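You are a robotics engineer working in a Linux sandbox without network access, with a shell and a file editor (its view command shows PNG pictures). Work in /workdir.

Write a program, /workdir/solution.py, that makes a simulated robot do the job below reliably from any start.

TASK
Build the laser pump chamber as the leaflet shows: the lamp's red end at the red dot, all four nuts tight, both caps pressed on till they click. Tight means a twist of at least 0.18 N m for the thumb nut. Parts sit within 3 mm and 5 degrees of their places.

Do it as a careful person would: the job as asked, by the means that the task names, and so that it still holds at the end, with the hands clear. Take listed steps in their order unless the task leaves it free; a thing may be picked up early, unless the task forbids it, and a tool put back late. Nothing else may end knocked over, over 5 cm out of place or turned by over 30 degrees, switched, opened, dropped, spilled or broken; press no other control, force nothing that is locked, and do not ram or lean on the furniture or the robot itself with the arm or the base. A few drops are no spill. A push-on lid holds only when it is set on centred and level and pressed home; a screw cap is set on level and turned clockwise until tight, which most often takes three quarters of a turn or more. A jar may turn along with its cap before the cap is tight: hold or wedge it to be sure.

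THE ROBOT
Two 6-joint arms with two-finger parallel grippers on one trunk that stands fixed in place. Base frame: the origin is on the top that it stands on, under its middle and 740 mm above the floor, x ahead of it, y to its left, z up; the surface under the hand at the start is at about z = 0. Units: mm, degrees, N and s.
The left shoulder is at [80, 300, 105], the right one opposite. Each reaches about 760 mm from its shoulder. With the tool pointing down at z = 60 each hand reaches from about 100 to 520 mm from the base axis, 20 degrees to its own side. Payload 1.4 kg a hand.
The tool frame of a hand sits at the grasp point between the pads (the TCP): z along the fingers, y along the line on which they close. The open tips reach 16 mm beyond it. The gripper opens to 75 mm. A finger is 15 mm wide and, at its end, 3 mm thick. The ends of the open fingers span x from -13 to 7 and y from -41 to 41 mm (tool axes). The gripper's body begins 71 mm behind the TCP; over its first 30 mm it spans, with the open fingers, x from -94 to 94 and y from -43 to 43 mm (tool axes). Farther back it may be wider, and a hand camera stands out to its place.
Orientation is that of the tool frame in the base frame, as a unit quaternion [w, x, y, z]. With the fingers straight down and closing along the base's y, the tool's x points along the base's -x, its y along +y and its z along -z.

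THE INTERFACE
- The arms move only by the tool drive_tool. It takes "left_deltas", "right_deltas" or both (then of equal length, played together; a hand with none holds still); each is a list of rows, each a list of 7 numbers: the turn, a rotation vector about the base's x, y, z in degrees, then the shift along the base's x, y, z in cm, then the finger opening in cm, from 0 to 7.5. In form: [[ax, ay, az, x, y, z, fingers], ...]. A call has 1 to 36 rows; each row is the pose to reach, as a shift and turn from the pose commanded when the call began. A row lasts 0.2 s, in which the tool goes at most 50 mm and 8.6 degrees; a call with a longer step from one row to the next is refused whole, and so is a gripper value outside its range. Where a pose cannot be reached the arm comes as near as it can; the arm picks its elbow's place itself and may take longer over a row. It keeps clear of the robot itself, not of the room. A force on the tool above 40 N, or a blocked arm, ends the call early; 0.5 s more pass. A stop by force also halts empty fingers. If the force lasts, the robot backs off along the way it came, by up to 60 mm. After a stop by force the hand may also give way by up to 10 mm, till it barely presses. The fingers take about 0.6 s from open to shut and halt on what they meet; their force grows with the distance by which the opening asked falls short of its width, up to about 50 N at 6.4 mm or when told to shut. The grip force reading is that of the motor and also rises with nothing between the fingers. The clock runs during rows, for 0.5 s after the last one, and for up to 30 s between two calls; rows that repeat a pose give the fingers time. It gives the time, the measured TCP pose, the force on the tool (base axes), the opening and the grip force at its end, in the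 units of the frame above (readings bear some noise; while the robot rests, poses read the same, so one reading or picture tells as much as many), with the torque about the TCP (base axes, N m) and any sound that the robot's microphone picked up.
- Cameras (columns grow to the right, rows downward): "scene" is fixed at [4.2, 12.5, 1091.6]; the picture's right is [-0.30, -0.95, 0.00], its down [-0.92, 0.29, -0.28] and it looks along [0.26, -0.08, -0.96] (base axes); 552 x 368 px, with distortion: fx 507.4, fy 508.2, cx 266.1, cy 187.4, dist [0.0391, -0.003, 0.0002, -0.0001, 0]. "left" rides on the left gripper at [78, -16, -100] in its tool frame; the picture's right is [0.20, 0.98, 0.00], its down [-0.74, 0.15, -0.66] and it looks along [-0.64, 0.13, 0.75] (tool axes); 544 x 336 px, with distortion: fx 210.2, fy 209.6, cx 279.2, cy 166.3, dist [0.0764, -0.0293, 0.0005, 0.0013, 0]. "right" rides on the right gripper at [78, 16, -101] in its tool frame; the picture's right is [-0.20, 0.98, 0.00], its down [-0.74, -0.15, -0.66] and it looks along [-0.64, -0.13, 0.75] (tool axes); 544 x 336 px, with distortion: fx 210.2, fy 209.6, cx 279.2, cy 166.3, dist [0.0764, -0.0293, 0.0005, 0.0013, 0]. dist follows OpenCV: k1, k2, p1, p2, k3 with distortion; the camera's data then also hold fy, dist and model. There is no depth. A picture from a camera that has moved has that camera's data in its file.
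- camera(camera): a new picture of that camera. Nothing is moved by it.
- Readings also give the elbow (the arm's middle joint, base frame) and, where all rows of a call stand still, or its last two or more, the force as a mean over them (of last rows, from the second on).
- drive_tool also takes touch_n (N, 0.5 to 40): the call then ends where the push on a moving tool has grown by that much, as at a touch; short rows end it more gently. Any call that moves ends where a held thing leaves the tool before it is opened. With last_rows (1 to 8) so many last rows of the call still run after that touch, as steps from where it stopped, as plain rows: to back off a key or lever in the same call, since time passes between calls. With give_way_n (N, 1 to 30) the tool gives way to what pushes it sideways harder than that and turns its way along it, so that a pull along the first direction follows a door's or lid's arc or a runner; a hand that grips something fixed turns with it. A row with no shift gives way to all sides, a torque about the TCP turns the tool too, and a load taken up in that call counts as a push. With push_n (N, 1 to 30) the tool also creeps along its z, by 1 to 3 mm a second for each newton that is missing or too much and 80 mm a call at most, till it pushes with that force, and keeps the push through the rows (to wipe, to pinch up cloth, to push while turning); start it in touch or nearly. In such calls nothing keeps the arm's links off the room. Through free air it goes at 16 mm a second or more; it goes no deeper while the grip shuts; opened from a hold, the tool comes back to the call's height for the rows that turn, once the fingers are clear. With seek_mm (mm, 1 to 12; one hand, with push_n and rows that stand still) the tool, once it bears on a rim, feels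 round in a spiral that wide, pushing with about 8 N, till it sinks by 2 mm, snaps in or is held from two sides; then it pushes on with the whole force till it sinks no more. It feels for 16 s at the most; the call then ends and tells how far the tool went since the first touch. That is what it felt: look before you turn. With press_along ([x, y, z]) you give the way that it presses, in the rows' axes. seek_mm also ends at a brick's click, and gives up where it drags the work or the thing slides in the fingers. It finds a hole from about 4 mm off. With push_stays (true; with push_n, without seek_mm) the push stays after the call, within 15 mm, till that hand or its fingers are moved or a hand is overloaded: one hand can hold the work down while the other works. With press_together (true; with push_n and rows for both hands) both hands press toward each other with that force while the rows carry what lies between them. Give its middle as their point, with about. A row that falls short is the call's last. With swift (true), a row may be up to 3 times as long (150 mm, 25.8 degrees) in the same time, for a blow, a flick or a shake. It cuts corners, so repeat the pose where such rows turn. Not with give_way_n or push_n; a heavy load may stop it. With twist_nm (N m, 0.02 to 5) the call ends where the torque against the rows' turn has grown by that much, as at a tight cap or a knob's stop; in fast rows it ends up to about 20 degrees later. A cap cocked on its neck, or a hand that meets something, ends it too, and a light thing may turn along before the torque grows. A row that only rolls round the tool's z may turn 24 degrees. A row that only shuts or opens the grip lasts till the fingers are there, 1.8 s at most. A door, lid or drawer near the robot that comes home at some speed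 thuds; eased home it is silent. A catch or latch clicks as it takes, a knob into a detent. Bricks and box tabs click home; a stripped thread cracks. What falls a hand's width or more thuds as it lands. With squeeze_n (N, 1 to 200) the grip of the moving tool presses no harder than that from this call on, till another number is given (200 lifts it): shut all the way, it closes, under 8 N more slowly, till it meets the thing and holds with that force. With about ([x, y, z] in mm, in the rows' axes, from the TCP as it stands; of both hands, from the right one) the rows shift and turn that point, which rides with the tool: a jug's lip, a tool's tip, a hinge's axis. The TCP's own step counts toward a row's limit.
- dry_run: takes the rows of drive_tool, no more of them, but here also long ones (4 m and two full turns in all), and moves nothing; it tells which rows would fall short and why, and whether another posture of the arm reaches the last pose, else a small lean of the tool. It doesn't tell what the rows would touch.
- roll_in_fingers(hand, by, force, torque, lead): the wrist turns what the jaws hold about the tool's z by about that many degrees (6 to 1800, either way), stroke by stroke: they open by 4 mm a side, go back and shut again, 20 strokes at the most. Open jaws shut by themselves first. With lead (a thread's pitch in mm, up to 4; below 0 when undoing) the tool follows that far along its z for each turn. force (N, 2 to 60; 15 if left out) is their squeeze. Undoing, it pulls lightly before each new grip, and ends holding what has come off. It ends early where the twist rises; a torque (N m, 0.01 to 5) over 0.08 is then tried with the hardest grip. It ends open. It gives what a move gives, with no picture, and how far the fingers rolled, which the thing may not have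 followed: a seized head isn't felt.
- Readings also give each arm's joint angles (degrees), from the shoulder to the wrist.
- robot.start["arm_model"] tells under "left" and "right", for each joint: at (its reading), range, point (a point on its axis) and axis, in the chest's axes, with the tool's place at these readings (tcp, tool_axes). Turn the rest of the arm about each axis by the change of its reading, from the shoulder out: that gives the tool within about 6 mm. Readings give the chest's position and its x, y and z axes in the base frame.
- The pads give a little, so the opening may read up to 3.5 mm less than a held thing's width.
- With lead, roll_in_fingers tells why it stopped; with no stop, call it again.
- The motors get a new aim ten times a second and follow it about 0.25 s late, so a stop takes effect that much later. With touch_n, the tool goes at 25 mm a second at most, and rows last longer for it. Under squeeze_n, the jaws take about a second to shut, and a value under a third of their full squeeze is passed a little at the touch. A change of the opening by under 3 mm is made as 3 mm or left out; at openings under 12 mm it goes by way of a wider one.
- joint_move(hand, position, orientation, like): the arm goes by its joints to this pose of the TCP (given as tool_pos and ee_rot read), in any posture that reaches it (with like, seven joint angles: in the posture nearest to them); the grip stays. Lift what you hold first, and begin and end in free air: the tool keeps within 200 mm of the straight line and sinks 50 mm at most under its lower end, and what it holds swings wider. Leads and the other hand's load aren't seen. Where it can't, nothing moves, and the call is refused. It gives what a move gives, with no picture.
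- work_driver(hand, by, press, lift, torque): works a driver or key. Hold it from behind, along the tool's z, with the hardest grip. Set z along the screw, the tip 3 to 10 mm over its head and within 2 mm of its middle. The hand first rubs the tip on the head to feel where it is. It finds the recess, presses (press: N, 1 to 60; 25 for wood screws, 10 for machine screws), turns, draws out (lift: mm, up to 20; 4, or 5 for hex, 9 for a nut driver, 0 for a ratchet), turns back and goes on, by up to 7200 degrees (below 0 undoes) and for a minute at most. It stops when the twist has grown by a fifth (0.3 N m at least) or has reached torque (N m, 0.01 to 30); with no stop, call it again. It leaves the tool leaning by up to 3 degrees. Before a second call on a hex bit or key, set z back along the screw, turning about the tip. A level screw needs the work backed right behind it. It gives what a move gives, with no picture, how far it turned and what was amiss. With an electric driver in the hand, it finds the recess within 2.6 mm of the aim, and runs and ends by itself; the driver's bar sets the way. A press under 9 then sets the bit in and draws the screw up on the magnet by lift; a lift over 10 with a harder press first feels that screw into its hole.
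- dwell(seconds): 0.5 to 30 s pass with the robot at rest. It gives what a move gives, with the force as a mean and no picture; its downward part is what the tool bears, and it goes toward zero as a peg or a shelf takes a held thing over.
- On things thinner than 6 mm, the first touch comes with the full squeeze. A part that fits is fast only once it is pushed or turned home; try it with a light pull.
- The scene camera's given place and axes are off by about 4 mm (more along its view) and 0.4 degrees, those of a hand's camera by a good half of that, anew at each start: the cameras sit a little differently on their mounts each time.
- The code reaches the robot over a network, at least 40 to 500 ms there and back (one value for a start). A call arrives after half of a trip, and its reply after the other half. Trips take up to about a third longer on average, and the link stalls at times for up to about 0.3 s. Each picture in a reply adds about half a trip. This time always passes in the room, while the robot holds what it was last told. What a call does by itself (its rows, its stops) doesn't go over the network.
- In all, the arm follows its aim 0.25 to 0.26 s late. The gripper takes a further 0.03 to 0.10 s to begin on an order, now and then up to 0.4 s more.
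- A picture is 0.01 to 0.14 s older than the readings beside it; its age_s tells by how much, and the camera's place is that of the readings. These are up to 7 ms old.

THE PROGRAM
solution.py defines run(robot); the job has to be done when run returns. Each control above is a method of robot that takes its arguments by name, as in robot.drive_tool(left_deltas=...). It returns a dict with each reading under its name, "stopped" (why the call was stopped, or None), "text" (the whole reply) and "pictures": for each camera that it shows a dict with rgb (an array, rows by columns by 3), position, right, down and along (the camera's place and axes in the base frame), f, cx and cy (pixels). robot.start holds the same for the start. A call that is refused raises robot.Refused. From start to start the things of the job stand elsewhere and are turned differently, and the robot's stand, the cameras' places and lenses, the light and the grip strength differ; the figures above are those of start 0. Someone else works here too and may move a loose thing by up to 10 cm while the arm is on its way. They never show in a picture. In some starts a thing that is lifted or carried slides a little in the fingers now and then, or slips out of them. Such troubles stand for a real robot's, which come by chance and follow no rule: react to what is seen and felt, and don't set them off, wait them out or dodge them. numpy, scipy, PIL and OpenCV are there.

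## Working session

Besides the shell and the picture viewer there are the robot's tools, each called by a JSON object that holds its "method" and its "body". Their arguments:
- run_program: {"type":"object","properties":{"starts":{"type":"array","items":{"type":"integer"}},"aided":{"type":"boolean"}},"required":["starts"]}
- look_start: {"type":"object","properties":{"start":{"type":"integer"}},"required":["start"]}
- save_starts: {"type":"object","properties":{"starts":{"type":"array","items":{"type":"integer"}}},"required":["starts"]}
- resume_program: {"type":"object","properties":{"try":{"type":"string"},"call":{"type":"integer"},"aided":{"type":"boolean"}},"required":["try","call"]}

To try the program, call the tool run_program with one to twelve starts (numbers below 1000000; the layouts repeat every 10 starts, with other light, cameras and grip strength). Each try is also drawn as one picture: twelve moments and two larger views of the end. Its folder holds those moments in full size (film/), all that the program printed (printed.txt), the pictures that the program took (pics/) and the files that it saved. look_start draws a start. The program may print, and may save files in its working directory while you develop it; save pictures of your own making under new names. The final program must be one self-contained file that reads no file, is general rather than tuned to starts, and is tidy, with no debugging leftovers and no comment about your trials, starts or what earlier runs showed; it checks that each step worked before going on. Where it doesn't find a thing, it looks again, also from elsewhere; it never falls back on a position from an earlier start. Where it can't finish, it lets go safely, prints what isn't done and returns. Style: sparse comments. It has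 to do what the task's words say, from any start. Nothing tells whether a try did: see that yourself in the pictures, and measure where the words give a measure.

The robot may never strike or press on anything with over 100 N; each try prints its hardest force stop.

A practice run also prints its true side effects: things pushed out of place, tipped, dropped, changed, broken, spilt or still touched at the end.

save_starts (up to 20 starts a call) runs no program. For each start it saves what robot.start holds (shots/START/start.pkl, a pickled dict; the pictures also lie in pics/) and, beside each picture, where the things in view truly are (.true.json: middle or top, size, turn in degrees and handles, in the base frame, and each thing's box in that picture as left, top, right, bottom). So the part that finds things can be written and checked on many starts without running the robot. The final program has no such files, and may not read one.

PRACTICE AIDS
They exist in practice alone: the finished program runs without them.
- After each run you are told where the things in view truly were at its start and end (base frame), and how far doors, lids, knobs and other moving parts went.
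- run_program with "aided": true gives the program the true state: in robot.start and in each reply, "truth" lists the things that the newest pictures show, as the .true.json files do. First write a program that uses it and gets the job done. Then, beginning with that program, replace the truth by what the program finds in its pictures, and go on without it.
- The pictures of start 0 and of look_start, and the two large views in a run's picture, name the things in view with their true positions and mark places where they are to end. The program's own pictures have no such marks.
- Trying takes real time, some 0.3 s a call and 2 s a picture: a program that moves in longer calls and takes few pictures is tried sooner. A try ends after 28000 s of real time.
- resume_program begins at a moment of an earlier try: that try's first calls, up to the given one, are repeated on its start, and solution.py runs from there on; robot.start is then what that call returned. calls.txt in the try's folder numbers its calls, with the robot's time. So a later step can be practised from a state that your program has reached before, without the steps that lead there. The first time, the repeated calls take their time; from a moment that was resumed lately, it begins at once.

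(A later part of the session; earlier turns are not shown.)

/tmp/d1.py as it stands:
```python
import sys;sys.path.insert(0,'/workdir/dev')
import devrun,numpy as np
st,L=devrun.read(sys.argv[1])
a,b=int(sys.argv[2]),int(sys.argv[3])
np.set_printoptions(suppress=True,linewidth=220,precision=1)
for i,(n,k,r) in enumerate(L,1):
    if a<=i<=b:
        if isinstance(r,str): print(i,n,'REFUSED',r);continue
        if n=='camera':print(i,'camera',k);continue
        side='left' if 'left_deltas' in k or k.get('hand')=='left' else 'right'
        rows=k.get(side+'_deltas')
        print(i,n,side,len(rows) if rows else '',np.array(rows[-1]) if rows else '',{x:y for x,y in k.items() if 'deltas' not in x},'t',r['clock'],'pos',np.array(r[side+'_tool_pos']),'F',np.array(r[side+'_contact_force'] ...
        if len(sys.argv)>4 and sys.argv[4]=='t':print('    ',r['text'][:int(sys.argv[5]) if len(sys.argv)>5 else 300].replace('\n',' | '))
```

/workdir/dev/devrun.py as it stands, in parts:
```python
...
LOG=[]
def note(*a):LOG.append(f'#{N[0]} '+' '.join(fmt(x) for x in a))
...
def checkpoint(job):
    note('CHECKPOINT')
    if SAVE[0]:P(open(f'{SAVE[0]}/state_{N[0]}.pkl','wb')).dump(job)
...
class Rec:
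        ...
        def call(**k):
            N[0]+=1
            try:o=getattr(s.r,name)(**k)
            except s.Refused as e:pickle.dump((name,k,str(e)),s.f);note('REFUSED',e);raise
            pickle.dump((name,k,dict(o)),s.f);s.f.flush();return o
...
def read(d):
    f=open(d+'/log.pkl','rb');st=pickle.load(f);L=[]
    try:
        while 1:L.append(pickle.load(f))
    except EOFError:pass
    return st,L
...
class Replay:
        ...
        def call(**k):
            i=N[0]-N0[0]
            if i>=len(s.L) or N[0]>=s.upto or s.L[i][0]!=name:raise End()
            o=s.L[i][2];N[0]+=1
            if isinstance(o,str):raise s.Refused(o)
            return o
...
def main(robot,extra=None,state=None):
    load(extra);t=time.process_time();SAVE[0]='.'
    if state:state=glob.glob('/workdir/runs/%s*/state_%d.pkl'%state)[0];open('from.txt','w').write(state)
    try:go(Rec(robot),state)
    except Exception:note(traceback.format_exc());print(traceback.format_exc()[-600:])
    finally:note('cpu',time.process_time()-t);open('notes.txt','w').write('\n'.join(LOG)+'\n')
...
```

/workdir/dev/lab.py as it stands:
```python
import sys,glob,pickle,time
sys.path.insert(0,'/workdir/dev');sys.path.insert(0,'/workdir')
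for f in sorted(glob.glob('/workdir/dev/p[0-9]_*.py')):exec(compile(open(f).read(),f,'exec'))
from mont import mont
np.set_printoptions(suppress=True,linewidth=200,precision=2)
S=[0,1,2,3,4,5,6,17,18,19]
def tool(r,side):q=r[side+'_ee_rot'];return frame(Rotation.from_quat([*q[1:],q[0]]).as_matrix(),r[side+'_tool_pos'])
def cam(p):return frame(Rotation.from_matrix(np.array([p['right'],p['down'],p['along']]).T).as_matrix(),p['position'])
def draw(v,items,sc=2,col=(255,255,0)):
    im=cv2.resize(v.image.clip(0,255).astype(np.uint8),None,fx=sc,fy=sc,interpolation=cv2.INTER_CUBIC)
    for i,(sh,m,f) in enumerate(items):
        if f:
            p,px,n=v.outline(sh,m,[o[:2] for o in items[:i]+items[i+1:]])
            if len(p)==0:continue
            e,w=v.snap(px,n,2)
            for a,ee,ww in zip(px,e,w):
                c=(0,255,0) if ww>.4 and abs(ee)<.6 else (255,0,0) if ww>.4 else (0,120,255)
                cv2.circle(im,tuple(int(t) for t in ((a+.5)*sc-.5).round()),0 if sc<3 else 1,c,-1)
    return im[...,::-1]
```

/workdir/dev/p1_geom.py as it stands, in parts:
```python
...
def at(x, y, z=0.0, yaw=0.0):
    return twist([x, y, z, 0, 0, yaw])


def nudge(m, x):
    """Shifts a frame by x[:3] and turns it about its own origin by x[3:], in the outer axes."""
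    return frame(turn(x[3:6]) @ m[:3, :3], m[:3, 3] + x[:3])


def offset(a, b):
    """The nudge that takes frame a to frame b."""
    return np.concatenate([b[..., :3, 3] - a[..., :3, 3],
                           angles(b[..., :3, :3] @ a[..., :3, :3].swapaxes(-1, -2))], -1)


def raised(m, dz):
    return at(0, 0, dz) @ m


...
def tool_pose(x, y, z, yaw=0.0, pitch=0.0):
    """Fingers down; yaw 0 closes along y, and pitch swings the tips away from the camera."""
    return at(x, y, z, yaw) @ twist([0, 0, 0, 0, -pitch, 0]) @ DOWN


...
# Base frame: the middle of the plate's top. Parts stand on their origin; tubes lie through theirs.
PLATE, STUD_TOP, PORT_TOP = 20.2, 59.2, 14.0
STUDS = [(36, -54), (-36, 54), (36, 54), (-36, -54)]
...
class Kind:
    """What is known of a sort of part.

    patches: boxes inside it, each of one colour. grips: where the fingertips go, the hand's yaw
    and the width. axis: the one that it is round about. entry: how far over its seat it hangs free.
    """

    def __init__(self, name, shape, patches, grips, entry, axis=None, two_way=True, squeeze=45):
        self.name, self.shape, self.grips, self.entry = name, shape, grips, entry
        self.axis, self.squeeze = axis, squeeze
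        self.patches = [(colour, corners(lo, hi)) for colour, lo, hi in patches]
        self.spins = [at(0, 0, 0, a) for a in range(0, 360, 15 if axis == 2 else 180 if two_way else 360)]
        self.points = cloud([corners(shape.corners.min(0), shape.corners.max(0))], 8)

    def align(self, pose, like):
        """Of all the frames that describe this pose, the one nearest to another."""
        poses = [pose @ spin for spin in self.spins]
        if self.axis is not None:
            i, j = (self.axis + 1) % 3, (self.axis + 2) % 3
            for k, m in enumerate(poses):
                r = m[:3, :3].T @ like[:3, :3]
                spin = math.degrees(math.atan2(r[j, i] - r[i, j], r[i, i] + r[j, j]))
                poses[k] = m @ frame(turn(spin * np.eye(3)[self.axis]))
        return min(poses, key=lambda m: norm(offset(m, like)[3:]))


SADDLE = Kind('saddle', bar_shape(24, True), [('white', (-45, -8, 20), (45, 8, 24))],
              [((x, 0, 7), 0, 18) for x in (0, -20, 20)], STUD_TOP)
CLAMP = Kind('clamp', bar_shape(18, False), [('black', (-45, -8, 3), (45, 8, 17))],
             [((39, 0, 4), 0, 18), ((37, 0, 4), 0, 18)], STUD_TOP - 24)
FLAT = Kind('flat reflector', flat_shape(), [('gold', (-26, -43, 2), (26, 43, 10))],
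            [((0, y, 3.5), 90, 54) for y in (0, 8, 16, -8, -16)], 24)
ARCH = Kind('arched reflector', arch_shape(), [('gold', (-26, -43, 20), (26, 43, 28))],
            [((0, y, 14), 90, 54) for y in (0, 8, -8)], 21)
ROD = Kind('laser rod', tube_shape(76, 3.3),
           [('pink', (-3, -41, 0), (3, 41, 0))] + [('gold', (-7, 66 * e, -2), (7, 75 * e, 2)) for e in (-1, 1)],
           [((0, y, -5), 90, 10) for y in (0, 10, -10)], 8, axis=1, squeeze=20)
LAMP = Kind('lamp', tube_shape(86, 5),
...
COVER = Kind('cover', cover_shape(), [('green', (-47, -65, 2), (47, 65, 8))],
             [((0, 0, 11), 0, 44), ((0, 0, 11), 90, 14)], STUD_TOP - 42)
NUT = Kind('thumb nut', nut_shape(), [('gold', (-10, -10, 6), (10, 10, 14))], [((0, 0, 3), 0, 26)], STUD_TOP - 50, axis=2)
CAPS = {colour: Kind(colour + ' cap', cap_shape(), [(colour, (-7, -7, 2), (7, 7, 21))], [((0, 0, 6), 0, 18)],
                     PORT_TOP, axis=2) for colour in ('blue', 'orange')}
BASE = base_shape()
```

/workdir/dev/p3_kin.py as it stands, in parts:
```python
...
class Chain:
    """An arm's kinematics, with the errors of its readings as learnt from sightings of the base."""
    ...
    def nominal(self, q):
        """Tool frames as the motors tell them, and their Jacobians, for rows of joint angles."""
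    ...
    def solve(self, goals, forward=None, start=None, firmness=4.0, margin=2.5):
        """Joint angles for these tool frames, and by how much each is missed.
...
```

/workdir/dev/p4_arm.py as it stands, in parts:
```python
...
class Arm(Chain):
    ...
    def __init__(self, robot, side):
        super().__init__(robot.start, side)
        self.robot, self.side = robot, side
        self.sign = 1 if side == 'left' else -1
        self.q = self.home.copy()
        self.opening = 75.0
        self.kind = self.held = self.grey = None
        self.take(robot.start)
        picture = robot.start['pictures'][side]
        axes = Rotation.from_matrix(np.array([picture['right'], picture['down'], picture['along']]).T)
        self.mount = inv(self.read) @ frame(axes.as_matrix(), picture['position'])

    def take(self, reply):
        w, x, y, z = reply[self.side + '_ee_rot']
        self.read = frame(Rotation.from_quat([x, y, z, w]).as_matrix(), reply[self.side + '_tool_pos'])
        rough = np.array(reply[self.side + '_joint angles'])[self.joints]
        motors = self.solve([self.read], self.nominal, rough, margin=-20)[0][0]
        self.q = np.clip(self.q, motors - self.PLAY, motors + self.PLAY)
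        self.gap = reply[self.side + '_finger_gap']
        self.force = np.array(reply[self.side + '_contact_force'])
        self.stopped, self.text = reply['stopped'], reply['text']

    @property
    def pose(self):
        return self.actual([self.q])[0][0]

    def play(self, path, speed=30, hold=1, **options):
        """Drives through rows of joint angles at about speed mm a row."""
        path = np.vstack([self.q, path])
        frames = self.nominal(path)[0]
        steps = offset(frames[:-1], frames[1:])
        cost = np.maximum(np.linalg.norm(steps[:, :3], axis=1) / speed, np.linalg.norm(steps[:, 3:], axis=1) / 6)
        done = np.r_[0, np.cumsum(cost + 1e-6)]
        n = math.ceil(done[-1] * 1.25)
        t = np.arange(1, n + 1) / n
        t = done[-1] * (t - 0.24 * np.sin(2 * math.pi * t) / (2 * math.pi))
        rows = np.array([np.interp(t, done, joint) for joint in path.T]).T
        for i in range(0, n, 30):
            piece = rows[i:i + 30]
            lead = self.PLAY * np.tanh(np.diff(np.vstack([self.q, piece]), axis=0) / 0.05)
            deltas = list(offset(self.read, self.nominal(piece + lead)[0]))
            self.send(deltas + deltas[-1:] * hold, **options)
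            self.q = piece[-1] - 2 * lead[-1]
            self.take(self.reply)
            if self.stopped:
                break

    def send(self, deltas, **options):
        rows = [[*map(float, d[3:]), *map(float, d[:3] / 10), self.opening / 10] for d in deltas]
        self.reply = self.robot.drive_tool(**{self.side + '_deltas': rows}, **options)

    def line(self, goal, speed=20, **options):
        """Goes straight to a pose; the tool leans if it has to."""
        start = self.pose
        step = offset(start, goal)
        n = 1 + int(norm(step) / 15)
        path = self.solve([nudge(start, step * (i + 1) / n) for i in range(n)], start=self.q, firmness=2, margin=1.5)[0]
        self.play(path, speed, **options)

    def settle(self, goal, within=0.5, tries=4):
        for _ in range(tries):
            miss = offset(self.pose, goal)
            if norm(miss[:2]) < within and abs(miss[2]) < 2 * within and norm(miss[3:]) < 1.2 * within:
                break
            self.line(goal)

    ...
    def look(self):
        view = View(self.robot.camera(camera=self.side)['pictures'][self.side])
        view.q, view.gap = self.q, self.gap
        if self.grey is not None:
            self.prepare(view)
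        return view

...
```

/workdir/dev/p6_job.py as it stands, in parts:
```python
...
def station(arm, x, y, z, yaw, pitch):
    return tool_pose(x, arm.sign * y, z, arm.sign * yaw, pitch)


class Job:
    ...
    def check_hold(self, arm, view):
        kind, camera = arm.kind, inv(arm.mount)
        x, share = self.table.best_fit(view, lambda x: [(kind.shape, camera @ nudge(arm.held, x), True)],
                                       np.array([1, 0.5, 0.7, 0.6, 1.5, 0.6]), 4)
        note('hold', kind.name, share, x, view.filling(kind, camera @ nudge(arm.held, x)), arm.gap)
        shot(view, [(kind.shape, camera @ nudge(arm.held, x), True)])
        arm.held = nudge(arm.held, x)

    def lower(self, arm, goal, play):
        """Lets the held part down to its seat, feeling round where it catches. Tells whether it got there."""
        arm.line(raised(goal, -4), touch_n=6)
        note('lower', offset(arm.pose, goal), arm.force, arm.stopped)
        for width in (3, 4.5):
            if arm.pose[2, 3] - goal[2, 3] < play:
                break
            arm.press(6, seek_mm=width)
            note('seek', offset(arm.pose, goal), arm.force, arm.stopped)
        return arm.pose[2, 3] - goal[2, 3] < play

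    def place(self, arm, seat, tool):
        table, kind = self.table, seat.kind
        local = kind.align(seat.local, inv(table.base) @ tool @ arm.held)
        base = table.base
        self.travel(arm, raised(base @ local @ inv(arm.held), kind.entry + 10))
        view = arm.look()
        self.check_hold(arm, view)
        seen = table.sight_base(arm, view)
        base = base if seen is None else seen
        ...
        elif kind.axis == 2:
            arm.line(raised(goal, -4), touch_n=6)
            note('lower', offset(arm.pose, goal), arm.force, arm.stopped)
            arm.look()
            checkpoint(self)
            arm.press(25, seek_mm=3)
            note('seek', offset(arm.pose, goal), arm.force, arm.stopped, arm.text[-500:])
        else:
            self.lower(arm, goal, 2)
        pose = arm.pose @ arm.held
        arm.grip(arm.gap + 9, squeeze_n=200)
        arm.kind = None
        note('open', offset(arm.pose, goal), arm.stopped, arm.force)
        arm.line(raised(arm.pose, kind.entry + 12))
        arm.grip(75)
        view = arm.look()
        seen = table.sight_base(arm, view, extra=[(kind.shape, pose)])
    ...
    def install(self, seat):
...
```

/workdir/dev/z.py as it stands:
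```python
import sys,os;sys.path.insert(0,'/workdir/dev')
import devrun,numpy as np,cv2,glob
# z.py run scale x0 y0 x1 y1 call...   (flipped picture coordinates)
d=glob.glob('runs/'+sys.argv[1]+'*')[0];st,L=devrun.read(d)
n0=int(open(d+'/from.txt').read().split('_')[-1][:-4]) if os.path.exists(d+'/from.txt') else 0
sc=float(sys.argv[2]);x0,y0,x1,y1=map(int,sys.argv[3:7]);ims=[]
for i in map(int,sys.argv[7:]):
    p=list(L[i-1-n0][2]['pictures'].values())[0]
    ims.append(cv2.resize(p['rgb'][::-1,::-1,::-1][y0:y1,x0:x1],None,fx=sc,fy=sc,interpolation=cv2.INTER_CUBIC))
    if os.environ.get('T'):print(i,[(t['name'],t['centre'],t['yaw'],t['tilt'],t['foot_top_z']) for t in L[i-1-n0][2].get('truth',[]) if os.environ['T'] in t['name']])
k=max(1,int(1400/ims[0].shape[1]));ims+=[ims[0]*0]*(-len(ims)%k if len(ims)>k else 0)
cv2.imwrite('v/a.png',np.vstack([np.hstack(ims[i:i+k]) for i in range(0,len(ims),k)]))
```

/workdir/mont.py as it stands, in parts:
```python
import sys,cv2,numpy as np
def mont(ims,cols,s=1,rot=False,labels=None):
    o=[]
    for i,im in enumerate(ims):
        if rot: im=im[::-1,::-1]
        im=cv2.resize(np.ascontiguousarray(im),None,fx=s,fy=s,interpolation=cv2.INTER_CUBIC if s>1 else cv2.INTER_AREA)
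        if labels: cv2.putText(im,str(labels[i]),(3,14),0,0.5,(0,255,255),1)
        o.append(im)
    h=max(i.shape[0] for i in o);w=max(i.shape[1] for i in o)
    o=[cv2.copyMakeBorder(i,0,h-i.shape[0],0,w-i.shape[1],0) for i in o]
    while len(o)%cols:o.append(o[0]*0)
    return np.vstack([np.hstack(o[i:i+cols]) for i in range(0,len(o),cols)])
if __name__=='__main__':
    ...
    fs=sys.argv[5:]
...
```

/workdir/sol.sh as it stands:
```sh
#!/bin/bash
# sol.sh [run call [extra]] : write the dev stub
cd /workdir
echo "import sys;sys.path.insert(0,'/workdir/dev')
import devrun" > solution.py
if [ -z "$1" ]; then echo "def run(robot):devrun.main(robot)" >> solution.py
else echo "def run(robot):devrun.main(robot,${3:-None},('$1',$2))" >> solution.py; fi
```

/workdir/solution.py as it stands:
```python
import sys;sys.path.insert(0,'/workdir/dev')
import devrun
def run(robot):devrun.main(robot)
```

View /workdir/v/a.png

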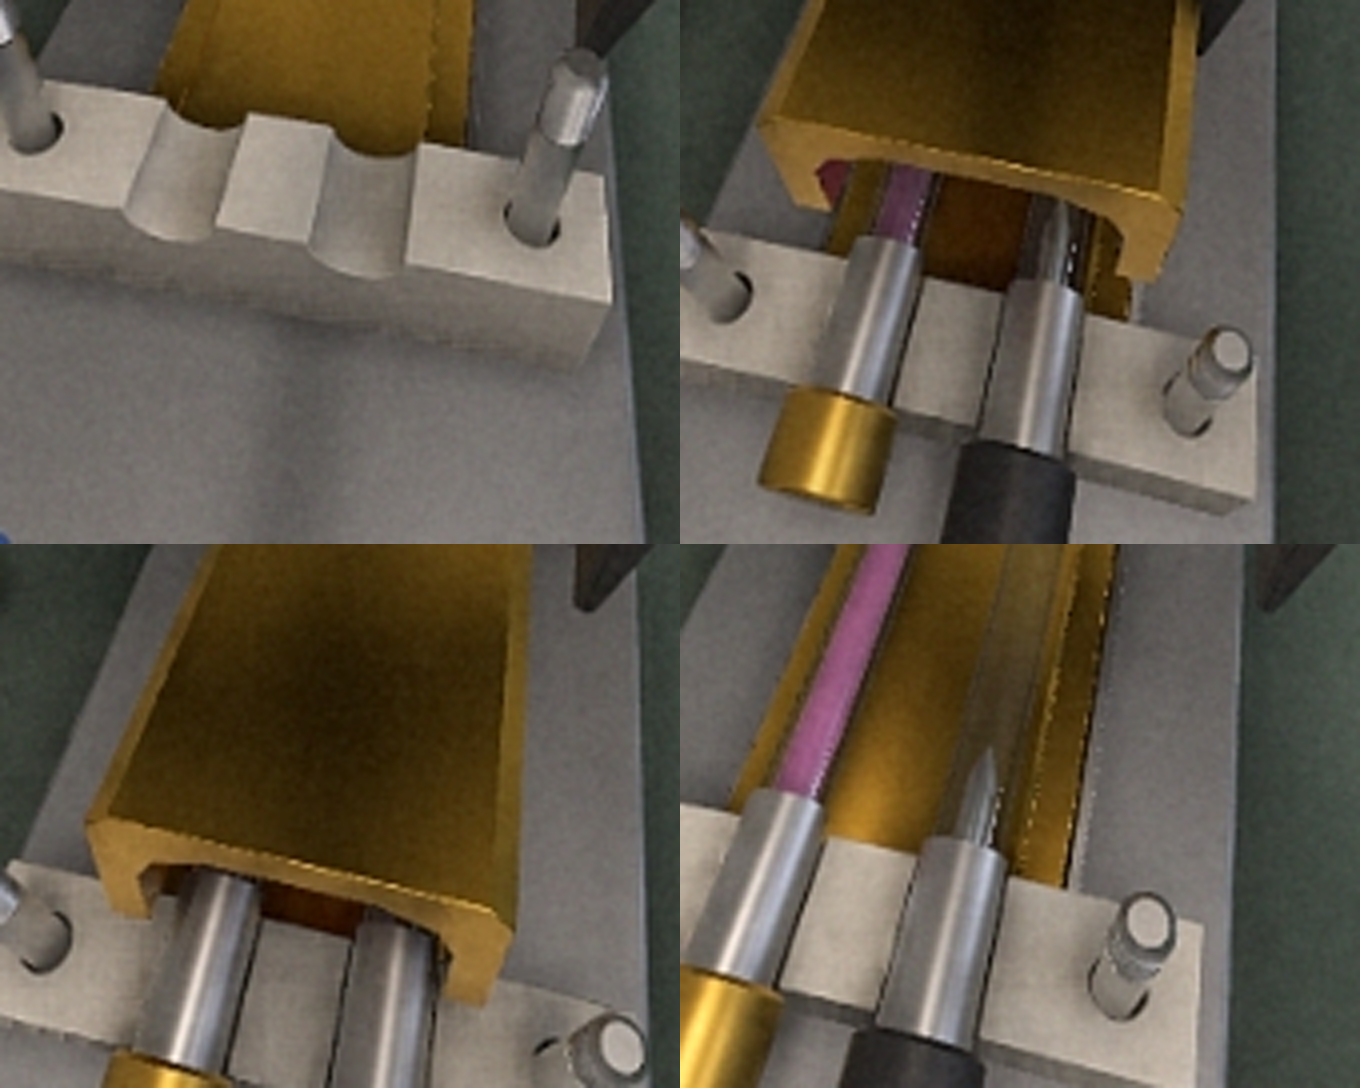

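```bash
cd /workdir
python3 dev/d1.py runs/010_start0 184 187 t 2000 | cut -c1-200; python3 - <<'E'
import sys;sys.path.insert(0,'/workdir/dev')
import devrun
st,L=devrun.read('runs/010_start0')
for i in (185,222,243):print([l for l in L[i-1][2]['text'].split('\n') if not l.startswith(('left_','right_','chest'))])
print(st['arm_model']['right']['range'])
E
cat > /tmp/r1.py <<'E'
exec(open('/workdir/dev/lab.py').read())
import devrun
st,L=devrun.read('runs/010_start0')
c=Chain(st,'right')
yaws=np.arange(-180,180,10)
for e4 in (-4,0,4):
  c.errors=c.TYPICAL.copy();c.errors[3]=e4
  for x,y in [(296,-54),(368,-54),(296,54),(368,54),(368,-104),(368,104),(296,104)]:
    out=[]
    for z in (89,96,104):
        q,miss=c.solve([tool_pose(x,y,z,a) for a in yaws]);out.append(''.join('#' if m<.2 else '.' for m in miss))
    print(e4,x,y,*out)
c.errors=c.TYPICAL.copy()
for x,y in [(496,6),(485,-23),(450,48),(440,-150),(503,130),(365,170)]:
    q,miss=c.solve([tool_pose(x,y,19,a) for a in yaws]);q,m2=c.solve([tool_pose(x,y,49,a) for a in yaws]);print(x,y,''.join('#' if m<.2 else '.' for m in miss),''.join('#' if m<.2 else '.' for m in m2))
E
OMP_NUM_THREADS=1 python3 /tmp/r1.py
```

```text
184 camera {'camera': 'right'}
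185 drive_tool right 17 [ -1.2 -21.4   2.9 -14.5 -30.4  -7.4   4.8] {} t 394.3 pos [ 242.5 -342.7   79.6] F [ 1.3 -1.4  1.3] M [0.08, 0.06, 0.0] gap 47.8 q [-19.3 -30.5   0.  137.6  51.5  78.4 -18.1] 
     clock: 394.3 | left_tool_pos: [320.3, 340.9, 122.6] | left_ee_rot: [0.035, -0.023, 0.999, 0.003] | left_contact_force: [0.2, -0.1, -0.3] | left_moment: [-0.03, -0.01, -0.03] | left_finger_gap: 74
186 drive_tool right 3 [-1.9 -2.4 -0.  -1.9 -1.2 -2.   4.8] {} t 395.6 pos [ 241.  -343.2   78.5] F [0.7 0.4 0.8] M [0.01, 0.03, 0.01] gap 47.8 q [-19.5 -30.7   0.  137.9  51.5  78.4 -18.2]  
     clock: 395.6 | left_tool_pos: [320.3, 340.9, 122.6] | left_ee_rot: [0.035, -0.023, 0.999, 0.003] | left_contact_force: [0.7, -0.2, 0.4] | left_moment: [0.0, 0.01, 0.01] | left_finger_gap: 74.8 | 
187 drive_tool right 3 [-1.8 -2.5  0.1 -1.8 -1.1 -1.9  4.8] {} t 396.9 pos [ 241.  -343.2   78.4] F [1.6 0.1 0.2] M [0.03, 0.03, 0.02] gap 47.8 q [-19.5 -30.7   0.  137.9  51.5  78.4 -18.2]  
     clock: 396.9 | left_tool_pos: [320.3, 340.9, 122.6] | left_ee_rot: [0.035, -0.023, 0.999, 0.003] | left_contact_force: [1.0, 0.5, 0.0] | left_moment: [0.0, 0.06, 0.03] | left_finger_gap: 74.8 | l
['clock: 394.3', "right hand out of reach, approached as far as the arm can: row 15 (row 15: the arm would meet the robot's body; short by 11.0 mm and 1.0 degrees)", "right joints allow a turn about the tool's z of: [0.0, -110.0]"]
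['clock: 511.3', 'fingers rolled: 163.0', 'strokes: 5', 'stopped: the arm has no room for the strokes']
['clock: 620.3', 'fingers rolled: 139.0', 'strokes: 4']
[[-148.0, 173.0], [-88.0, 118.0], [0.0, 0.0], [2.0, 175.0], [-88.0, 88.0], [2.0, 178.0], [-118.0, 118.0]]
-4 296 -54 ...........########################. ...........########################. ...........########################.
-4 368 -54 ..........#########......#########.. ..........#######..........#######.. ..........######.............#####..
-4 296 54 ............####................#### ............###..................### ............##....................##
-4 368 54 .................................... .................................... ....................................
-4 368 -104 .........#########################.. .........#########################.. .........#########################..
-4 368 104 .................................... .................................... ....................................
-4 296 104 .................................... .................................... ....................................
0 296 -54 ...........########################. ...........########################. ...........########################.
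0 368 -54 ..........#########################. ..........#########################. ..........#########################.
0 296 54 ............########........######## ............#######...........###### ............#####..............#####
0 368 54 ...........##.....................#. ...........#........................ ....................................
0 368 -104 ..........########################.. ..........########################.. ..........########################..
0 368 104 .................................... .................................... ....................................
0 296 104 ............##.....................# ............#....................... ....................................
4 296 -54 ...........######################### ...........######################### ...........#########################
4 368 -54 ..........#########################. ..........#########################. ..........#########################.
4 296 54 ............######################## ............######################## ............#########.......########
4 368 54 ...........#####................#### ...........####.................#### ...........###...................###
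4 368 -104 ..........########################.. ..........########################.. ..........########################..
4 368 104 .................................... .................................... ....................................
4 296 104 .............####................### .............###..................## .............##....................#
496 6 .................................... ....................................
485 -23 ..........###..................###.. ..........#......................#..
450 48 ...........#......................#. ....................................
440 -150 .........########################... .........########################...
503 130 .................................... ....................................
365 170 .................................... ....................................
```

```bash
cd /workdir; python3 - <<'E'
s=open('dev/p4_arm.py').read()
a=s.index("        for i in range(0, n, 30):");b=s.index("    def send(")
s=s[:a]+'''        for i in range(0, n, 30):
            self.drive(rows[i:i + 30], **options)
            if self.stopped or self.short:
                break

    def drive(self, path, in_touch=False, **options):
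        """One call. In free air each call makes up for the lag of the last; in touch that would pile up force."""
        lead = self.PLAY * np.tanh(np.diff(np.vstack([self.q, path]), axis=0) / 0.05)
        frames = self.nominal(path + lead)[0]
        deltas = list(offset(self.aim if in_touch else self.read, frames))
        self.send(deltas + deltas[-1:], **options)
        self.q, self.aim = path[-1] - 2 * lead[-1], frames[-1]
        self.take(self.reply)

'''+s[b:]
s=s.replace("def play(self, path, speed=30, hold=1, **options)","def play(self, path, speed=30, **options)")
s=s.replace("""        self.stopped, self.text = reply['stopped'], reply['text']
""","""        self.stopped, self.text = reply['stopped'], reply['text']
        self.short = 'out of reach' in self.text
        if self.stopped or self.short:
            self.aim = self.read
""")
s=s.replace("""        self.take(robot.start)
""","""        self.take(robot.start)
        self.aim = self.read
""")
s=s.replace("""        path = self.solve([nudge(start, step * (i + 1) / n) for i in range(n)], start=self.q, firmness=2, margin=1.5)[0]
        self.play(path, speed, **options)
""","""        self.play(self.near([nudge(start, step * (i + 1) / n) for i in range(n)]), speed, **options)

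    def near(self, poses):
        return self.solve(poses, start=self.q, firmness=2, margin=1.5)[0]

    def rub(self, pose, width, sink, rows=35, veer=0.2, heading=0.0):
        \"\"\"Sweeps to and fro through a pose, in ever other directions, while sinking.\"\"\"
        t = np.arange(1, rows + 1)
        sweep = width * np.sin(t * math.pi / 3.5)
        shifts = np.c_[sweep * np.cos(heading + veer * t), sweep * np.sin(heading + veer * t), -sink * t / rows]
        self.drive(self.near([at(*shift) @ pose for shift in shifts]), in_touch=True)
""")
open('dev/p4_arm.py','w').write(s)

s=open('dev/p1_geom.py').read()
s=s.replace("axis: the one that it is round about. entry: how far over its seat it hangs free.","catches: heights over its seat at which it may catch. axis: the one that it is round about.")
s=s.replace("grips, entry, axis=None","grips, catches, axis=None").replace("self.name, self.shape, self.grips, self.entry = name, shape, grips, entry\n        self.axis, self.squeeze = axis, squeeze","self.name, self.shape, self.grips, self.catches = name, shape, grips, catches\n        self.axis, self.squeeze, self.entry = axis, squeeze, catches[0]")
s=s.replace("PLATE, STUD_TOP, PORT_TOP = 20.2, 59.2, 14.0","PLATE, STUD_TOP, THREAD_FOOT, PORT_TOP = 20.2, 59.2, 46.6, 14.0")
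s=s.replace("(0, -20, 20)], STUD_TOP)","(0, -20, 20)], (STUD_TOP, THREAD_FOOT))").replace("STUD_TOP - 24)","(STUD_TOP - 24, THREAD_FOOT - 24))").replace("-8, -16)], 24)","-8, -16)], (24,))").replace("(0, 8, -8)], 21)","(0, 8, -8)], (21, 14))")
s=s.replace("(0, 10, -10)], 8,","(0, 10, -10)], (8,),").replace("STUD_TOP - 42)","(STUD_TOP - 42, THREAD_FOOT - 42))").replace("STUD_TOP - 50,","(STUD_TOP - 50,),").replace("PORT_TOP, axis=2","(PORT_TOP,), axis=2")
open('dev/p1_geom.py','w').write(s)

s=open('dev/p6_job.py').read()
a=s.index("    def lower(self");b=s.index("    def place(self")
s=s[:a]+'''    def lower(self, arm, goal, catches):
        """Lets the held part down to its seat, and rubs it in where it catches. Tells whether it got there."""
        rubs = 0
        for _ in range(12):
            height = arm.pose[2, 3] - goal[2, 3]
            level = max([h for h in catches if h < height + 2.2], default=0)
            if height > level + 2.8:
                arm.line(raised(goal, level - 5), 10, in_touch=True, touch_n=12)
                note('down', level, offset(arm.pose, goal), arm.force, bool(arm.stopped))
            elif level and rubs < 5:
                arm.rub(raised(goal, height + 0.5), 3.5 + rubs, 6, heading=rubs)
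                note('rub', level, offset(arm.pose, goal), arm.force, bool(arm.stopped))
                rubs += 1
            else:
                break
        if level == 0:
            arm.rub(raised(goal, -1), 2.5, 3, 14, 0.3)
            note('home', offset(arm.pose, goal), arm.force)
        return arm.pose[2, 3] - goal[2, 3] < 2.5

'''+s[b:]
s=s.replace("self.lower(arm, goal, 2)","self.lower(arm, goal, kind.catches)")
open('dev/p6_job.py','w').write(s)
E
cat > dev/x2.py <<'E'
_lower=Job.lower
def patch(job):
    for a in job.arms:a.aim=a.read;a.short=False
def lower(self,arm,goal,catches):
    rng=np.random.default_rng(N0+len(catches));res=[]
    for i in range(7):
        d=np.r_[rng.normal(size=2)*1.0,0,0,0,rng.normal()*.3]*(i<6)
        g=nudge(goal,d);note('TRIAL',d)
        arm.settle(raised(g,catches[0]+3.5),.7,2);n=len(LOG)
        ok=_lower(self,arm,g,catches);res.append((int(ok),sum(' rub ' in l for l in LOG[n:])))
        if i<6:
            arm.line(raised(arm.pose,0),in_touch=True)
            arm.line(raised(goal,catches[0]+12),10)
    print(arm.kind.name,res)
    v=arm.look();self.check_hold(arm,v)
Job.lower=lower
import devrun;LOG=devrun.LOG;N0=1
def work(self):
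    for seat in self.table.seats[:9]:
        if seat.found is None:checkpoint(self);self.install(seat)
Job.work=work
E
./sol.sh 010_start18 38 "'/workdir/dev/x2.py'"
```

```text
(no output)
```

{"method": "resume_program", "body": {"try": "010_start18", "call": 38, "aided": true}}

```text
start 18: the program ran to its end; ended at 2184 s after 698 calls; force stops 0; side effects: none; picture: runs/011_start18/film.png
truly, at the start (base frame, mm): tube saddle middle [206.0, -105.0, 12.0], turned -109.0 degrees; tube clamp middle [349.0, -267.0, 9.0], turned -113.0 degrees; tube saddle middle [235.0, -182.0, 12.0], turned -101.0 degrees; tube clamp middle [335.0, -345.0, 9.0], turned -122.0 degrees; flat reflector middle [449.0, 198.0, 7.0], turned 28.0 degrees; arched reflector middle [461.0, 327.0, 15.0], turned 5.0 degrees; laser rod middle [339.0, 270.0, 20.0], turned -104.0 degrees; arc lamp middle [292.0, 281.0, 20.0], turned -104.0 degrees; chamber cover middle [471.0, -267.0, 13.0], turned -90.0 degrees; thumb nut middle [496.0, 6.0, 8.0], turned -105.0 degrees; thumb nut middle [437.0, -11.0, 8.0], turned -92.0 degrees; thumb nut middle [468.0, -58.0, 8.0], turned -82.0 degrees; thumb nut middle [353.0, -170.0, 8.0], turned -58.0 degrees; blue port cap middle [434.0, 41.0, 11.0], turned -105.0 degrees; orange port cap middle [442.0, 112.0, 11.0], turned -99.0 degrees; tube rest middle [316.0, 275.0, 10.0], turned -104.0 degrees
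truly, at the end (base frame, mm): tube saddle middle [333.0, 55.0, 32.0], turned -90.0 degrees; tube clamp middle [333.0, 55.0, 53.0], turned -90.0 degrees; tube saddle middle [332.0, -54.0, 32.0], turned -90.0 degrees; tube clamp middle [333.0, -54.0, 53.0], turned -90.0 degrees; flat reflector middle [333.0, 0.0, 27.0], turned -90.0 degrees; arched reflector middle [333.0, 0.0, 46.0], turned -90.0 degrees; laser rod middle [346.0, -1.0, 44.0], turned 90.0 degrees; arc lamp middle [320.0, 1.0, 44.0], turned -90.0 degrees; chamber cover middle [333.0, 0.0, 75.0], turned -90.0 degrees; thumb nut middle [496.0, 6.0, 8.0], turned -105.0 degrees; thumb nut middle [437.0, -11.0, 8.0], turned -92.0 degrees; thumb nut middle [468.0, -58.0, 8.0], turned -82.0 degrees; thumb nut middle [353.0, -170.0, 8.0], turned -58.0 degrees; blue port cap middle [434.0, 41.0, 11.0], turned -105.0 degrees; orange port cap middle [442.0, 112.0, 11.0], turned -99.0 degrees; tube rest middle [316.0, 274.0, 10.0], turned -107.0 degrees
saddle [(1, 4), (1, 1), (1, 2), (1, 4), (1, 2), (1, 2), (1, 2)]
saddle [(1, 3), (1, 2), (1, 2), (0, 5), (1, 1), (1, 2), (1, 2)]
flat reflector [(1, 0), (1, 0), (1, 1), (1, 1), (1, 1), (1, 0), (1, 1)]
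laser rod [(1, 2), (1, 1), (1, 2), (1, 0), (1, 0), (1, 1), (1, 0)]
lamp [(1, 0), (1, 0), (1, 1), (1, 1), (1, 0), (1, 0), (1, 1)]
arched reflector [(0, 3), (1, 3), (1, 2), (0, 2), (1, 2), (1, 2), (1, 2)]
clamp [(0, 5), (1, 2), (1, 1), (1, 5), (1, 0), (1, 5), (1, 1)]
clamp [(1, 3), (1, 3), (1, 4), (0, 5), (1, 4), (0, 3), (1, 1)]
cover [(0, 5), (1, 2), (1, 3), (1, 3), (1, 1), (1, 1), (1, 1)]
```

```bash
cd /workdir
f=runs/011_start18/notes.txt; grep -n -e plan -e ' hold ' -e placed $f | cut -c1-120; awk '/plan left saddle/,/plan flat/' $f | grep -e TRIAL -e ' down ' -e rub -e home | cut -c1-100| sed -n 2,34p
```

```text
2:#38 plan right saddle 2.84 right ((0 0) (0 0 7)) -12.24 -0.99
10:#48 hold saddle 0.87 [0.7 0.1 0.4 -0.2 0.1 0.3] (0.60 0.57) 17.60
12:#50 hold saddle 0.86 [-0.0 -0.0 0.0 -0.1 -0.0 0.1] (0.60 0.60) 17.60
66:#120 hold saddle 0.71 [-0.3 -0.3 0.1 0.2 -0.3 -0.2] (0.61 0.49) 17.60
70:#124 placed right saddle 0.90 [-0.1 -0.1 -0.8 0.1 -0.3 0.6]
72:#124 plan left saddle 4.29 left ((0 0) (0 0 7)) -20.38 -0.99
81:#135 hold saddle 0.88 [-0.2 -0.0 -0.1 0.3 0.2 0.2] (0.66 0.49) 17.60
83:#137 hold saddle 0.88 [-0.1 0.0 0.1 -0.2 -0.1 0.2] (0.66 0.55) 17.60
133:#204 hold saddle 0.73 [0.0 0.1 0.0 -0.2 0.3 -0.1] (0.66 0.43) 17.60
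137:#208 placed left saddle 0.95 [-0.7 0.2 0.1 -0.1 0.1 0.4]
139:#208 plan flat reflector 4.26 left ((0 0) (0 -16 3.50)) 26.63 -90.99
146:#218 hold flat reflector 0.73 [0.0 0.1 0.6 -0.2 0.3 -0.2] (0.90 1.00) 53.60
148:#220 hold flat reflector 0.64 [-0.0 0.0 -0.3 -0.2 0.6 0.2] (0.90 1.00) 53.60
181:#267 hold flat reflector 0.55 [-0.8 -0.2 0.8 0.1 -0.0 0.2] (0.89 0.92) 53.60
185:#271 placed flat reflector 0.69 [-0.3 -0.8 0.1 -0.8 0.1 0.2]
187:#271 plan laser rod 3.15 left ((0 0) (0 0 -5)) 75.45 -90.99
194:#280 hold laser rod 0.78 [-0.1 -0.0 -0.2 -0.0 0.4 -0.1] (0.35 0.87) 9.40
196:#283 hold laser rod 0.83 [0.2 -0.1 -0.2 -0.0 0.6 -0.1] (0.35 0.75) 9.40
229:#329 hold laser rod 0.83 [-0.1 0.0 -0.3 0.0 1.2 0.0] (0.35 0.81) 9.40
233:#333 placed laser rod 0.79 [0.2 -0.6 0.4 0.3 -0.0 -0.0]
235:#333 plan lamp 3.35 left ((0 180) (0 0 -5)) -106.55 -90.99
242:#341 hold lamp 0.54 [1.2 0.2 -0.3 0.0 1.1 0.4] (0.00 0.00) 9.40
244:#343 hold lamp 0.71 [2.4 -0.1 0.1 0.0 -0.2 0.4] (0.00 0.00) 9.40
272:#386 hold lamp 0.72 [-0.1 0.3 -0.5 -0.0 0.9 -0.4] (0.00 0.00) 9.40
276:#390 placed lamp 0.60 [-0.4 0.7 -0.6 0.0 -0.0 0.3]
278:#390 plan arched reflector 2.81 left ((0 0) (0 -8 14)) 4.15 -90.99
285:#399 hold arched reflector 0.78 [0.6 0.0 1.4 -0.1 0.2 -0.1] (0.85 0.98) 53.60
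287:#401 hold arched reflector 0.81 [-0.1 0.1 0.0 -0.1 0.4 -0.1] (0.85 0.99) 53.60
339:#470 hold arched reflector 0.74 [-0.0 0.0 -0.1 -0.1 -0.4 0.1] (0.85 0.98) 53.60
343:#474 placed arched reflector 0.85 [-0.4 1.0 0.7 0.1 -0.0 -0.6]
345:#474 plan right clamp 3.93 right ((5 0) (39 0 4)) -32.53 -0.99
353:#485 hold clamp 0.77 [0.0 0.4 -0.2 0.3 0.3 0.6] (0.71 0.99) 17.30
355:#487 hold clamp 0.72 [0.1 0.0 -0.3 0.1 0.3 0.1] (0.71 0.53) 17.30
406:#556 hold clamp 0.69 [0.0 -0.5 0.1 -0.6 -0.2 -0.7] (0.71 0.89) 17.30
410:#560 placed right clamp 0.77 [0.2 -0.1 -0.8 0.1 -0.1 0.6]
412:#560 plan left clamp 7.93 right ((25 180) (39 0 4)) -23.38 -0.99
419:#569 hold clamp 0.78 [-0.1 0.1 0.2 -0.1 0.5 -0.2] (0.37 0.99) 17.30
421:#571 hold clamp 0.88 [-0.1 0.0 0.1 -0.1 -0.1 -0.0] (0.36 0.99) 17.30
488:#656 hold clamp 0.60 [0.3 -0.4 -0.3 -0.2 0.1 -0.1] (0.38 0.88) 17.30
492:#660 placed left clamp 0.61 [-0.7 0.6 0.6 -0.1 0.7 -0.3]
494:#660 plan cover 3.18 right ((5 0) (0 0 11)) -0.63 -0.99
501:#670 hold cover 0.84 [0.4 0.0 0.4 0.1 0.1 -0.1] (0.79 0.74) 43.60
503:#672 hold cover 0.82 [-0.0 -0.0 -0.0 0.0 -0.1 0.0] (0.79 0.74) 43.60
548:#732 hold cover 0.79 [0.0 -0.1 0.0 0.1 0.0 -0.1] (0.79 0.71) 43.60
552:#736 placed cover 0.84 [0.4 -0.4 -0.3 -0.2 -0.3 0.3]
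#140 TRIAL [2.0 -2.6 0.0 0.0 0.0 0.1]
#143 down 59.20 [-0.8 0.6 -58.3 0.2 0.1 -0.1] [1.9 -0.8 3.2] False
#144 rub 59.20 [0.1 1.2 -57.6 0.6 0.4 -0.1] [1.6 -0.5 3.4] False
#145 rub 59.20 [1.1 -0.7 -51.7 -0.4 -0.5 0.1] [1.0 -0.2 -0.3] False
#146 down 46.60 [1.4 -0.7 -45.7 -0.3 -0.3 0.1] [2.4 -1.1 2.3] False
#147 rub 46.60 [0.5 -1.6 -37.0 -0.7 -1.0 -0.1] [1.1 -0.7 -0.9] False
#148 down 0 [0.7 -1.2 0.3 -0.4 -0.5 -0.1] [1.4 0.5 2.0] False
#149 home [0.7 -1.4 1.6 0.0 -0.2 -0.2] [0.2 1.2 2.1]
#151 TRIAL [-0.6 -0.5 0.0 0.0 0.0 -0.1]
#154 down 59.20 [1.6 0.3 -58.3 0.2 0.5 0.2] [2.2 -0.9 1.6] False
#155 rub 59.20 [1.0 0.2 -52.8 -0.1 0.4 0.2] [-1.0 -0.8 -0.8] False
#156 down 46.60 [0.5 0.6 -45.7 0.0 0.5 0.2] [3.4 -1.8 2.8] False
#157 rub 46.60 [0.2 0.2 -41.8 -0.3 0.5 0.2] [-0.1 0.2 -0.7] False
#158 down 0 [-0.5 0.4 0.7 0.0 0.8 -0.1] [1.4 -1.3 1.5] False
#159 home [-0.1 0.2 0.5 0.0 0.8 0.2] [-0.1 -0.5 -0.3]
#161 TRIAL [-2.0 -0.2 0.0 0.0 0.0 -0.3]
#164 down 59.20 [0.7 -0.8 -57.8 0.0 0.0 -0.1] [0.8 -0.5 2.2] False
#165 rub 59.20 [-0.3 0.9 -51.9 0.2 0.1 0.0] [-0.3 0.1 -0.4] False
#166 down 46.60 [-1.1 1.4 -46.4 0.3 0.2 0.0] [3.2 -2.7 2.7] False
#167 rub 46.60 [-0.8 1.0 -41.7 0.2 0.1 0.0] [1.3 -0.3 0.3] False
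#168 down 0 [-1.4 1.3 1.4 0.4 0.4 0.0] [2.7 -2.1 2.7] False
#169 home [-1.5 0.4 1.3 0.5 0.4 -0.0] [-0.6 0.2 0.7]
#171 TRIAL [3.3 0.2 0.0 0.0 0.0 -0.1]
#174 down 59.20 [-0.1 1.0 -57.7 0.1 0.0 -0.1] [1.0 -1.8 2.6] False
#175 rub 59.20 [-0.6 0.3 -57.2 0.4 0.4 -0.3] [-0.3 -0.3 3.3] False
#176 rub 59.20 [-0.8 0.3 -57.2 0.1 0.2 -0.1] [0.9 -0.8 3.5] False
#177 rub 59.20 [-1.2 0.8 -57.6 0.4 0.0 -0.1] [1.5 -0.6 4.9] False
#178 rub 59.20 [-1.9 0.1 -57.5 0.3 0.1 -0.1] [1.4 -0.1 4.1] False
#179 rub 59.20 [-1.3 -1.3 -57.1 0.3 0.3 0.1] [-0.8 0.6 1.2] False
#181 TRIAL [-0.3 -0.7 0.0 0.0 0.0 -0.3]
#184 rub 59.20 [0.9 0.5 -53.0 -0.4 0.1 -0.1] [-0.4 -0.7 -1.2] False
#185 down 46.60 [0.6 0.8 -41.3 -0.3 0.1 -0.1] [0.2 -1.0 -0.7] False
#186 down 0 [-0.2 0.6 1.3 -0.2 0.2 -0.2] [0.8 -1.3 3.0] False
```

```bash
cd /workdir; f=runs/011_start18/notes.txt; awk '/plan arched/,/plan right clamp/' $f | grep -e TRIAL -e ' down ' -e rub -e home | cut -c1-100| sed -n 2,28p; echo; awk '/plan right clamp/,/plan left clamp/' $f | grep -e TRIAL -e ' down ' -e rub -e home | cut -c1-100| sed -n 2,12p; echo;  awk '/plan cover/,/cpu/' $f | grep -e TRIAL -e ' down ' -e rub -e home | cut -c1-100| sed -n 2,16p
```

```text
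#403 TRIAL [2.0 -2.6 0.0 0.0 0.0 0.1]
#406 rub 21 [-0.6 -0.3 -14.5 -0.4 -0.3 0.1] [0.7 0.8 -1.9] False
#407 rub 14 [-1.0 1.1 -12.2 0.3 0.2 -0.1] [1.7 -1.5 1.5] False
#408 rub 14 [-2.5 1.6 -11.4 0.8 0.2 -0.1] [2.0 -1.5 2.0] False
#409 down 0 [-1.7 2.1 -10.6 1.6 0.9 -0.0] [0.6 0.2 4.9] False
#410 down 0 [-2.2 1.6 -10.5 1.6 0.9 -0.1] [0.4 1.5 5.3] False
#411 down 0 [-2.1 1.7 -10.5 1.7 1.0 -0.0] [1.0 -1.2 6.2] False
#412 down 0 [-1.9 1.9 -10.5 1.7 1.0 -0.0] [0.8 0.9 5.2] False
#413 down 0 [-2.0 1.7 -10.4 1.7 1.0 -0.0] [0.6 -1.8 7.0] False
#414 down 0 [-2.0 1.8 -10.4 1.7 1.0 -0.0] [-1.2 1.4 4.8] False
#415 down 0 [-2.2 1.7 -10.2 1.7 1.0 -0.0] [-0.8 0.3 6.3] False
#416 down 0 [-2.1 1.6 -10.1 1.7 0.9 -0.0] [0.0 0.7 6.3] False
#417 down 0 [-2.2 1.5 -10.1 1.7 0.9 -0.0] [-0.6 0.4 5.8] False
#418 home [-1.8 2.0 -10.0 1.7 0.9 0.2] [-0.1 -0.5 5.4]
#420 TRIAL [-0.6 -0.5 0.0 0.0 0.0 -0.1]
#423 rub 21 [1.2 0.5 -16.6 -0.4 -0.0 0.1] [-0.6 0.1 -1.7] False
#424 rub 14 [0.4 0.9 -12.4 -0.3 0.3 -0.1] [1.0 -1.8 1.2] False
#425 rub 14 [-0.1 -0.5 -4.0 -0.8 0.1 0.0] [1.3 -2.3 -1.9] False
#426 down 0 [-0.4 0.5 0.3 -0.4 0.5 0.2] [2.6 -4.6 3.0] False
#427 home [-0.8 -0.9 0.2 -0.2 0.7 0.0] [0.2 0.4 -0.2]
#429 TRIAL [-2.0 -0.2 0.0 0.0 0.0 -0.3]
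#432 rub 21 [0.6 0.4 -14.2 -0.2 -0.1 0.0] [1.4 -1.1 -1.2] False
#433 rub 14 [0.7 0.2 -7.0 -0.3 -0.2 -0.0] [0.9 -0.7 -1.6] False
#434 down 0 [0.8 -0.1 -2.3 -0.2 0.2 0.1] [2.6 -3.6 4.5] False
#435 home [0.1 -1.1 -2.3 0.2 0.5 -0.0] [-0.5 0.7 2.4]
#437 TRIAL [3.3 0.2 0.0 0.0 0.0 -0.1]
#440 rub 21 [1.2 -0.1 -11.8 -0.1 -0.4 0.2] [0.1 0.6 -2.2] False

#490 TRIAL [2.0 -2.6 0.0 0.0 0.0 0.1]
#493 down 35.20 [-1.3 0.2 -36.0 -0.6 0.6 -0.1] [2.3 1.7 2.1] False
#494 rub 35.20 [0.7 -0.4 -36.2 -0.9 0.9 -0.1] [-1.3 -0.5 -0.3] False
#495 rub 35.20 [0.9 1.5 -35.7 -0.7 0.3 0.1] [-1.7 -1.2 -1.4] False
#496 rub 35.20 [0.1 -1.1 -34.9 -1.2 0.1 -0.0] [0.3 0.1 0.4] False
#497 rub 35.20 [-1.4 -1.9 -35.6 -0.9 0.4 -0.2] [3.3 3.1 1.7] False
#498 rub 35.20 [-0.7 -2.9 -35.4 -1.0 0.6 -0.1] [2.0 1.4 1.8] False
#500 TRIAL [-0.6 -0.5 0.0 0.0 0.0 -0.1]
#503 rub 35.20 [-0.2 -0.7 -32.3 0.0 0.4 -0.1] [-0.6 -0.7 -1.1] False
#504 down 22.60 [0.1 -1.3 -23.3 -0.1 0.5 -0.2] [2.6 1.2 2.1] False
#505 rub 22.60 [-0.2 -0.3 -18.2 0.0 0.4 -0.1] [-0.9 -0.9 -1.0] False

#673 TRIAL [2.0 -2.6 0.0 0.0 0.0 0.1]
#676 down 17.20 [0.0 1.0 -17.1 -0.5 0.4 0.1] [2.8 1.6 -0.6] False
#677 rub 17.20 [1.7 1.8 -16.8 -0.5 0.4 0.2] [-1.9 -1.8 -1.7] False
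#678 rub 17.20 [1.1 3.0 -16.9 -0.7 0.7 0.1] [-2.0 -1.0 -1.5] False
#679 rub 17.20 [0.1 1.9 -17.0 -0.6 0.3 -0.1] [1.6 1.5 -0.1] False
#680 rub 17.20 [-1.4 0.4 -17.1 -0.8 0.5 -0.0] [2.3 2.3 0.9] False
#681 rub 17.20 [-1.0 0.2 -17.1 -0.9 0.5 0.1] [3.1 2.4 1.5] False
#683 TRIAL [-0.6 -0.5 0.0 0.0 0.0 -0.1]
#686 down 17.20 [1.0 -1.3 -11.6 0.1 -0.1 0.0] [1.3 0.9 -2.4] False
#687 down 4.60 [0.4 -1.4 -4.5 0.0 0.1 0.0] [4.9 3.4 6.3] False
#688 rub 4.60 [1.0 -1.3 -3.9 -0.3 0.4 -0.1] [-1.9 -0.8 0.1] False
#689 rub 4.60 [0.4 -0.1 1.0 -0.2 0.3 0.2] [0.6 -0.7 0.1] False
#690 home [-0.8 -0.8 1.6 -0.1 0.1 0.2] [0.6 -0.2 -0.5]
#692 TRIAL [-2.0 -0.2 0.0 0.0 0.0 -0.3]
#695 rub 17.20 [1.6 -0.7 -16.5 -0.3 0.4 -0.1] [-1.3 -2.1 -3.0] False
```

```bash
cd /workdir; cat > dev/x3.py <<'E'
def run(robot):
    rng=np.random.default_rng(1);out=[]
    arm=Arm(robot,'right')
    arm.line(station(arm,300,250,90,0,0),35)
    n=0
    while n<260:
        p=(rng.uniform(150,340),rng.uniform(-430,-60),rng.uniform(18,90),rng.uniform(-170,170),rng.choice([0,0,10,20,30,-8,-16]))
        q,miss=arm.solve([tool_pose(*p)])
        if miss[0]>.2:continue
        n+=1
        fr=arm.nominal(np.linspace(arm.q,q[0],7)[1:])[0]
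        rows=[[*map(float,d[3:]),*map(float,d[:3]/10),5.] for d in offset(arm.read,fr)]
        r=robot.dry_run(right_deltas=rows)
        out.append((p,q[0],r['text'],list(r)))
    import pickle;pickle.dump(out,open('dry.pkl','wb'))
E
cat > solution.py <<'E'
import sys;sys.path.insert(0,'/workdir/dev')
import devrun
def run(robot):devrun.main(robot,'/workdir/dev/x3.py')
E
```

```text
(no output)
```

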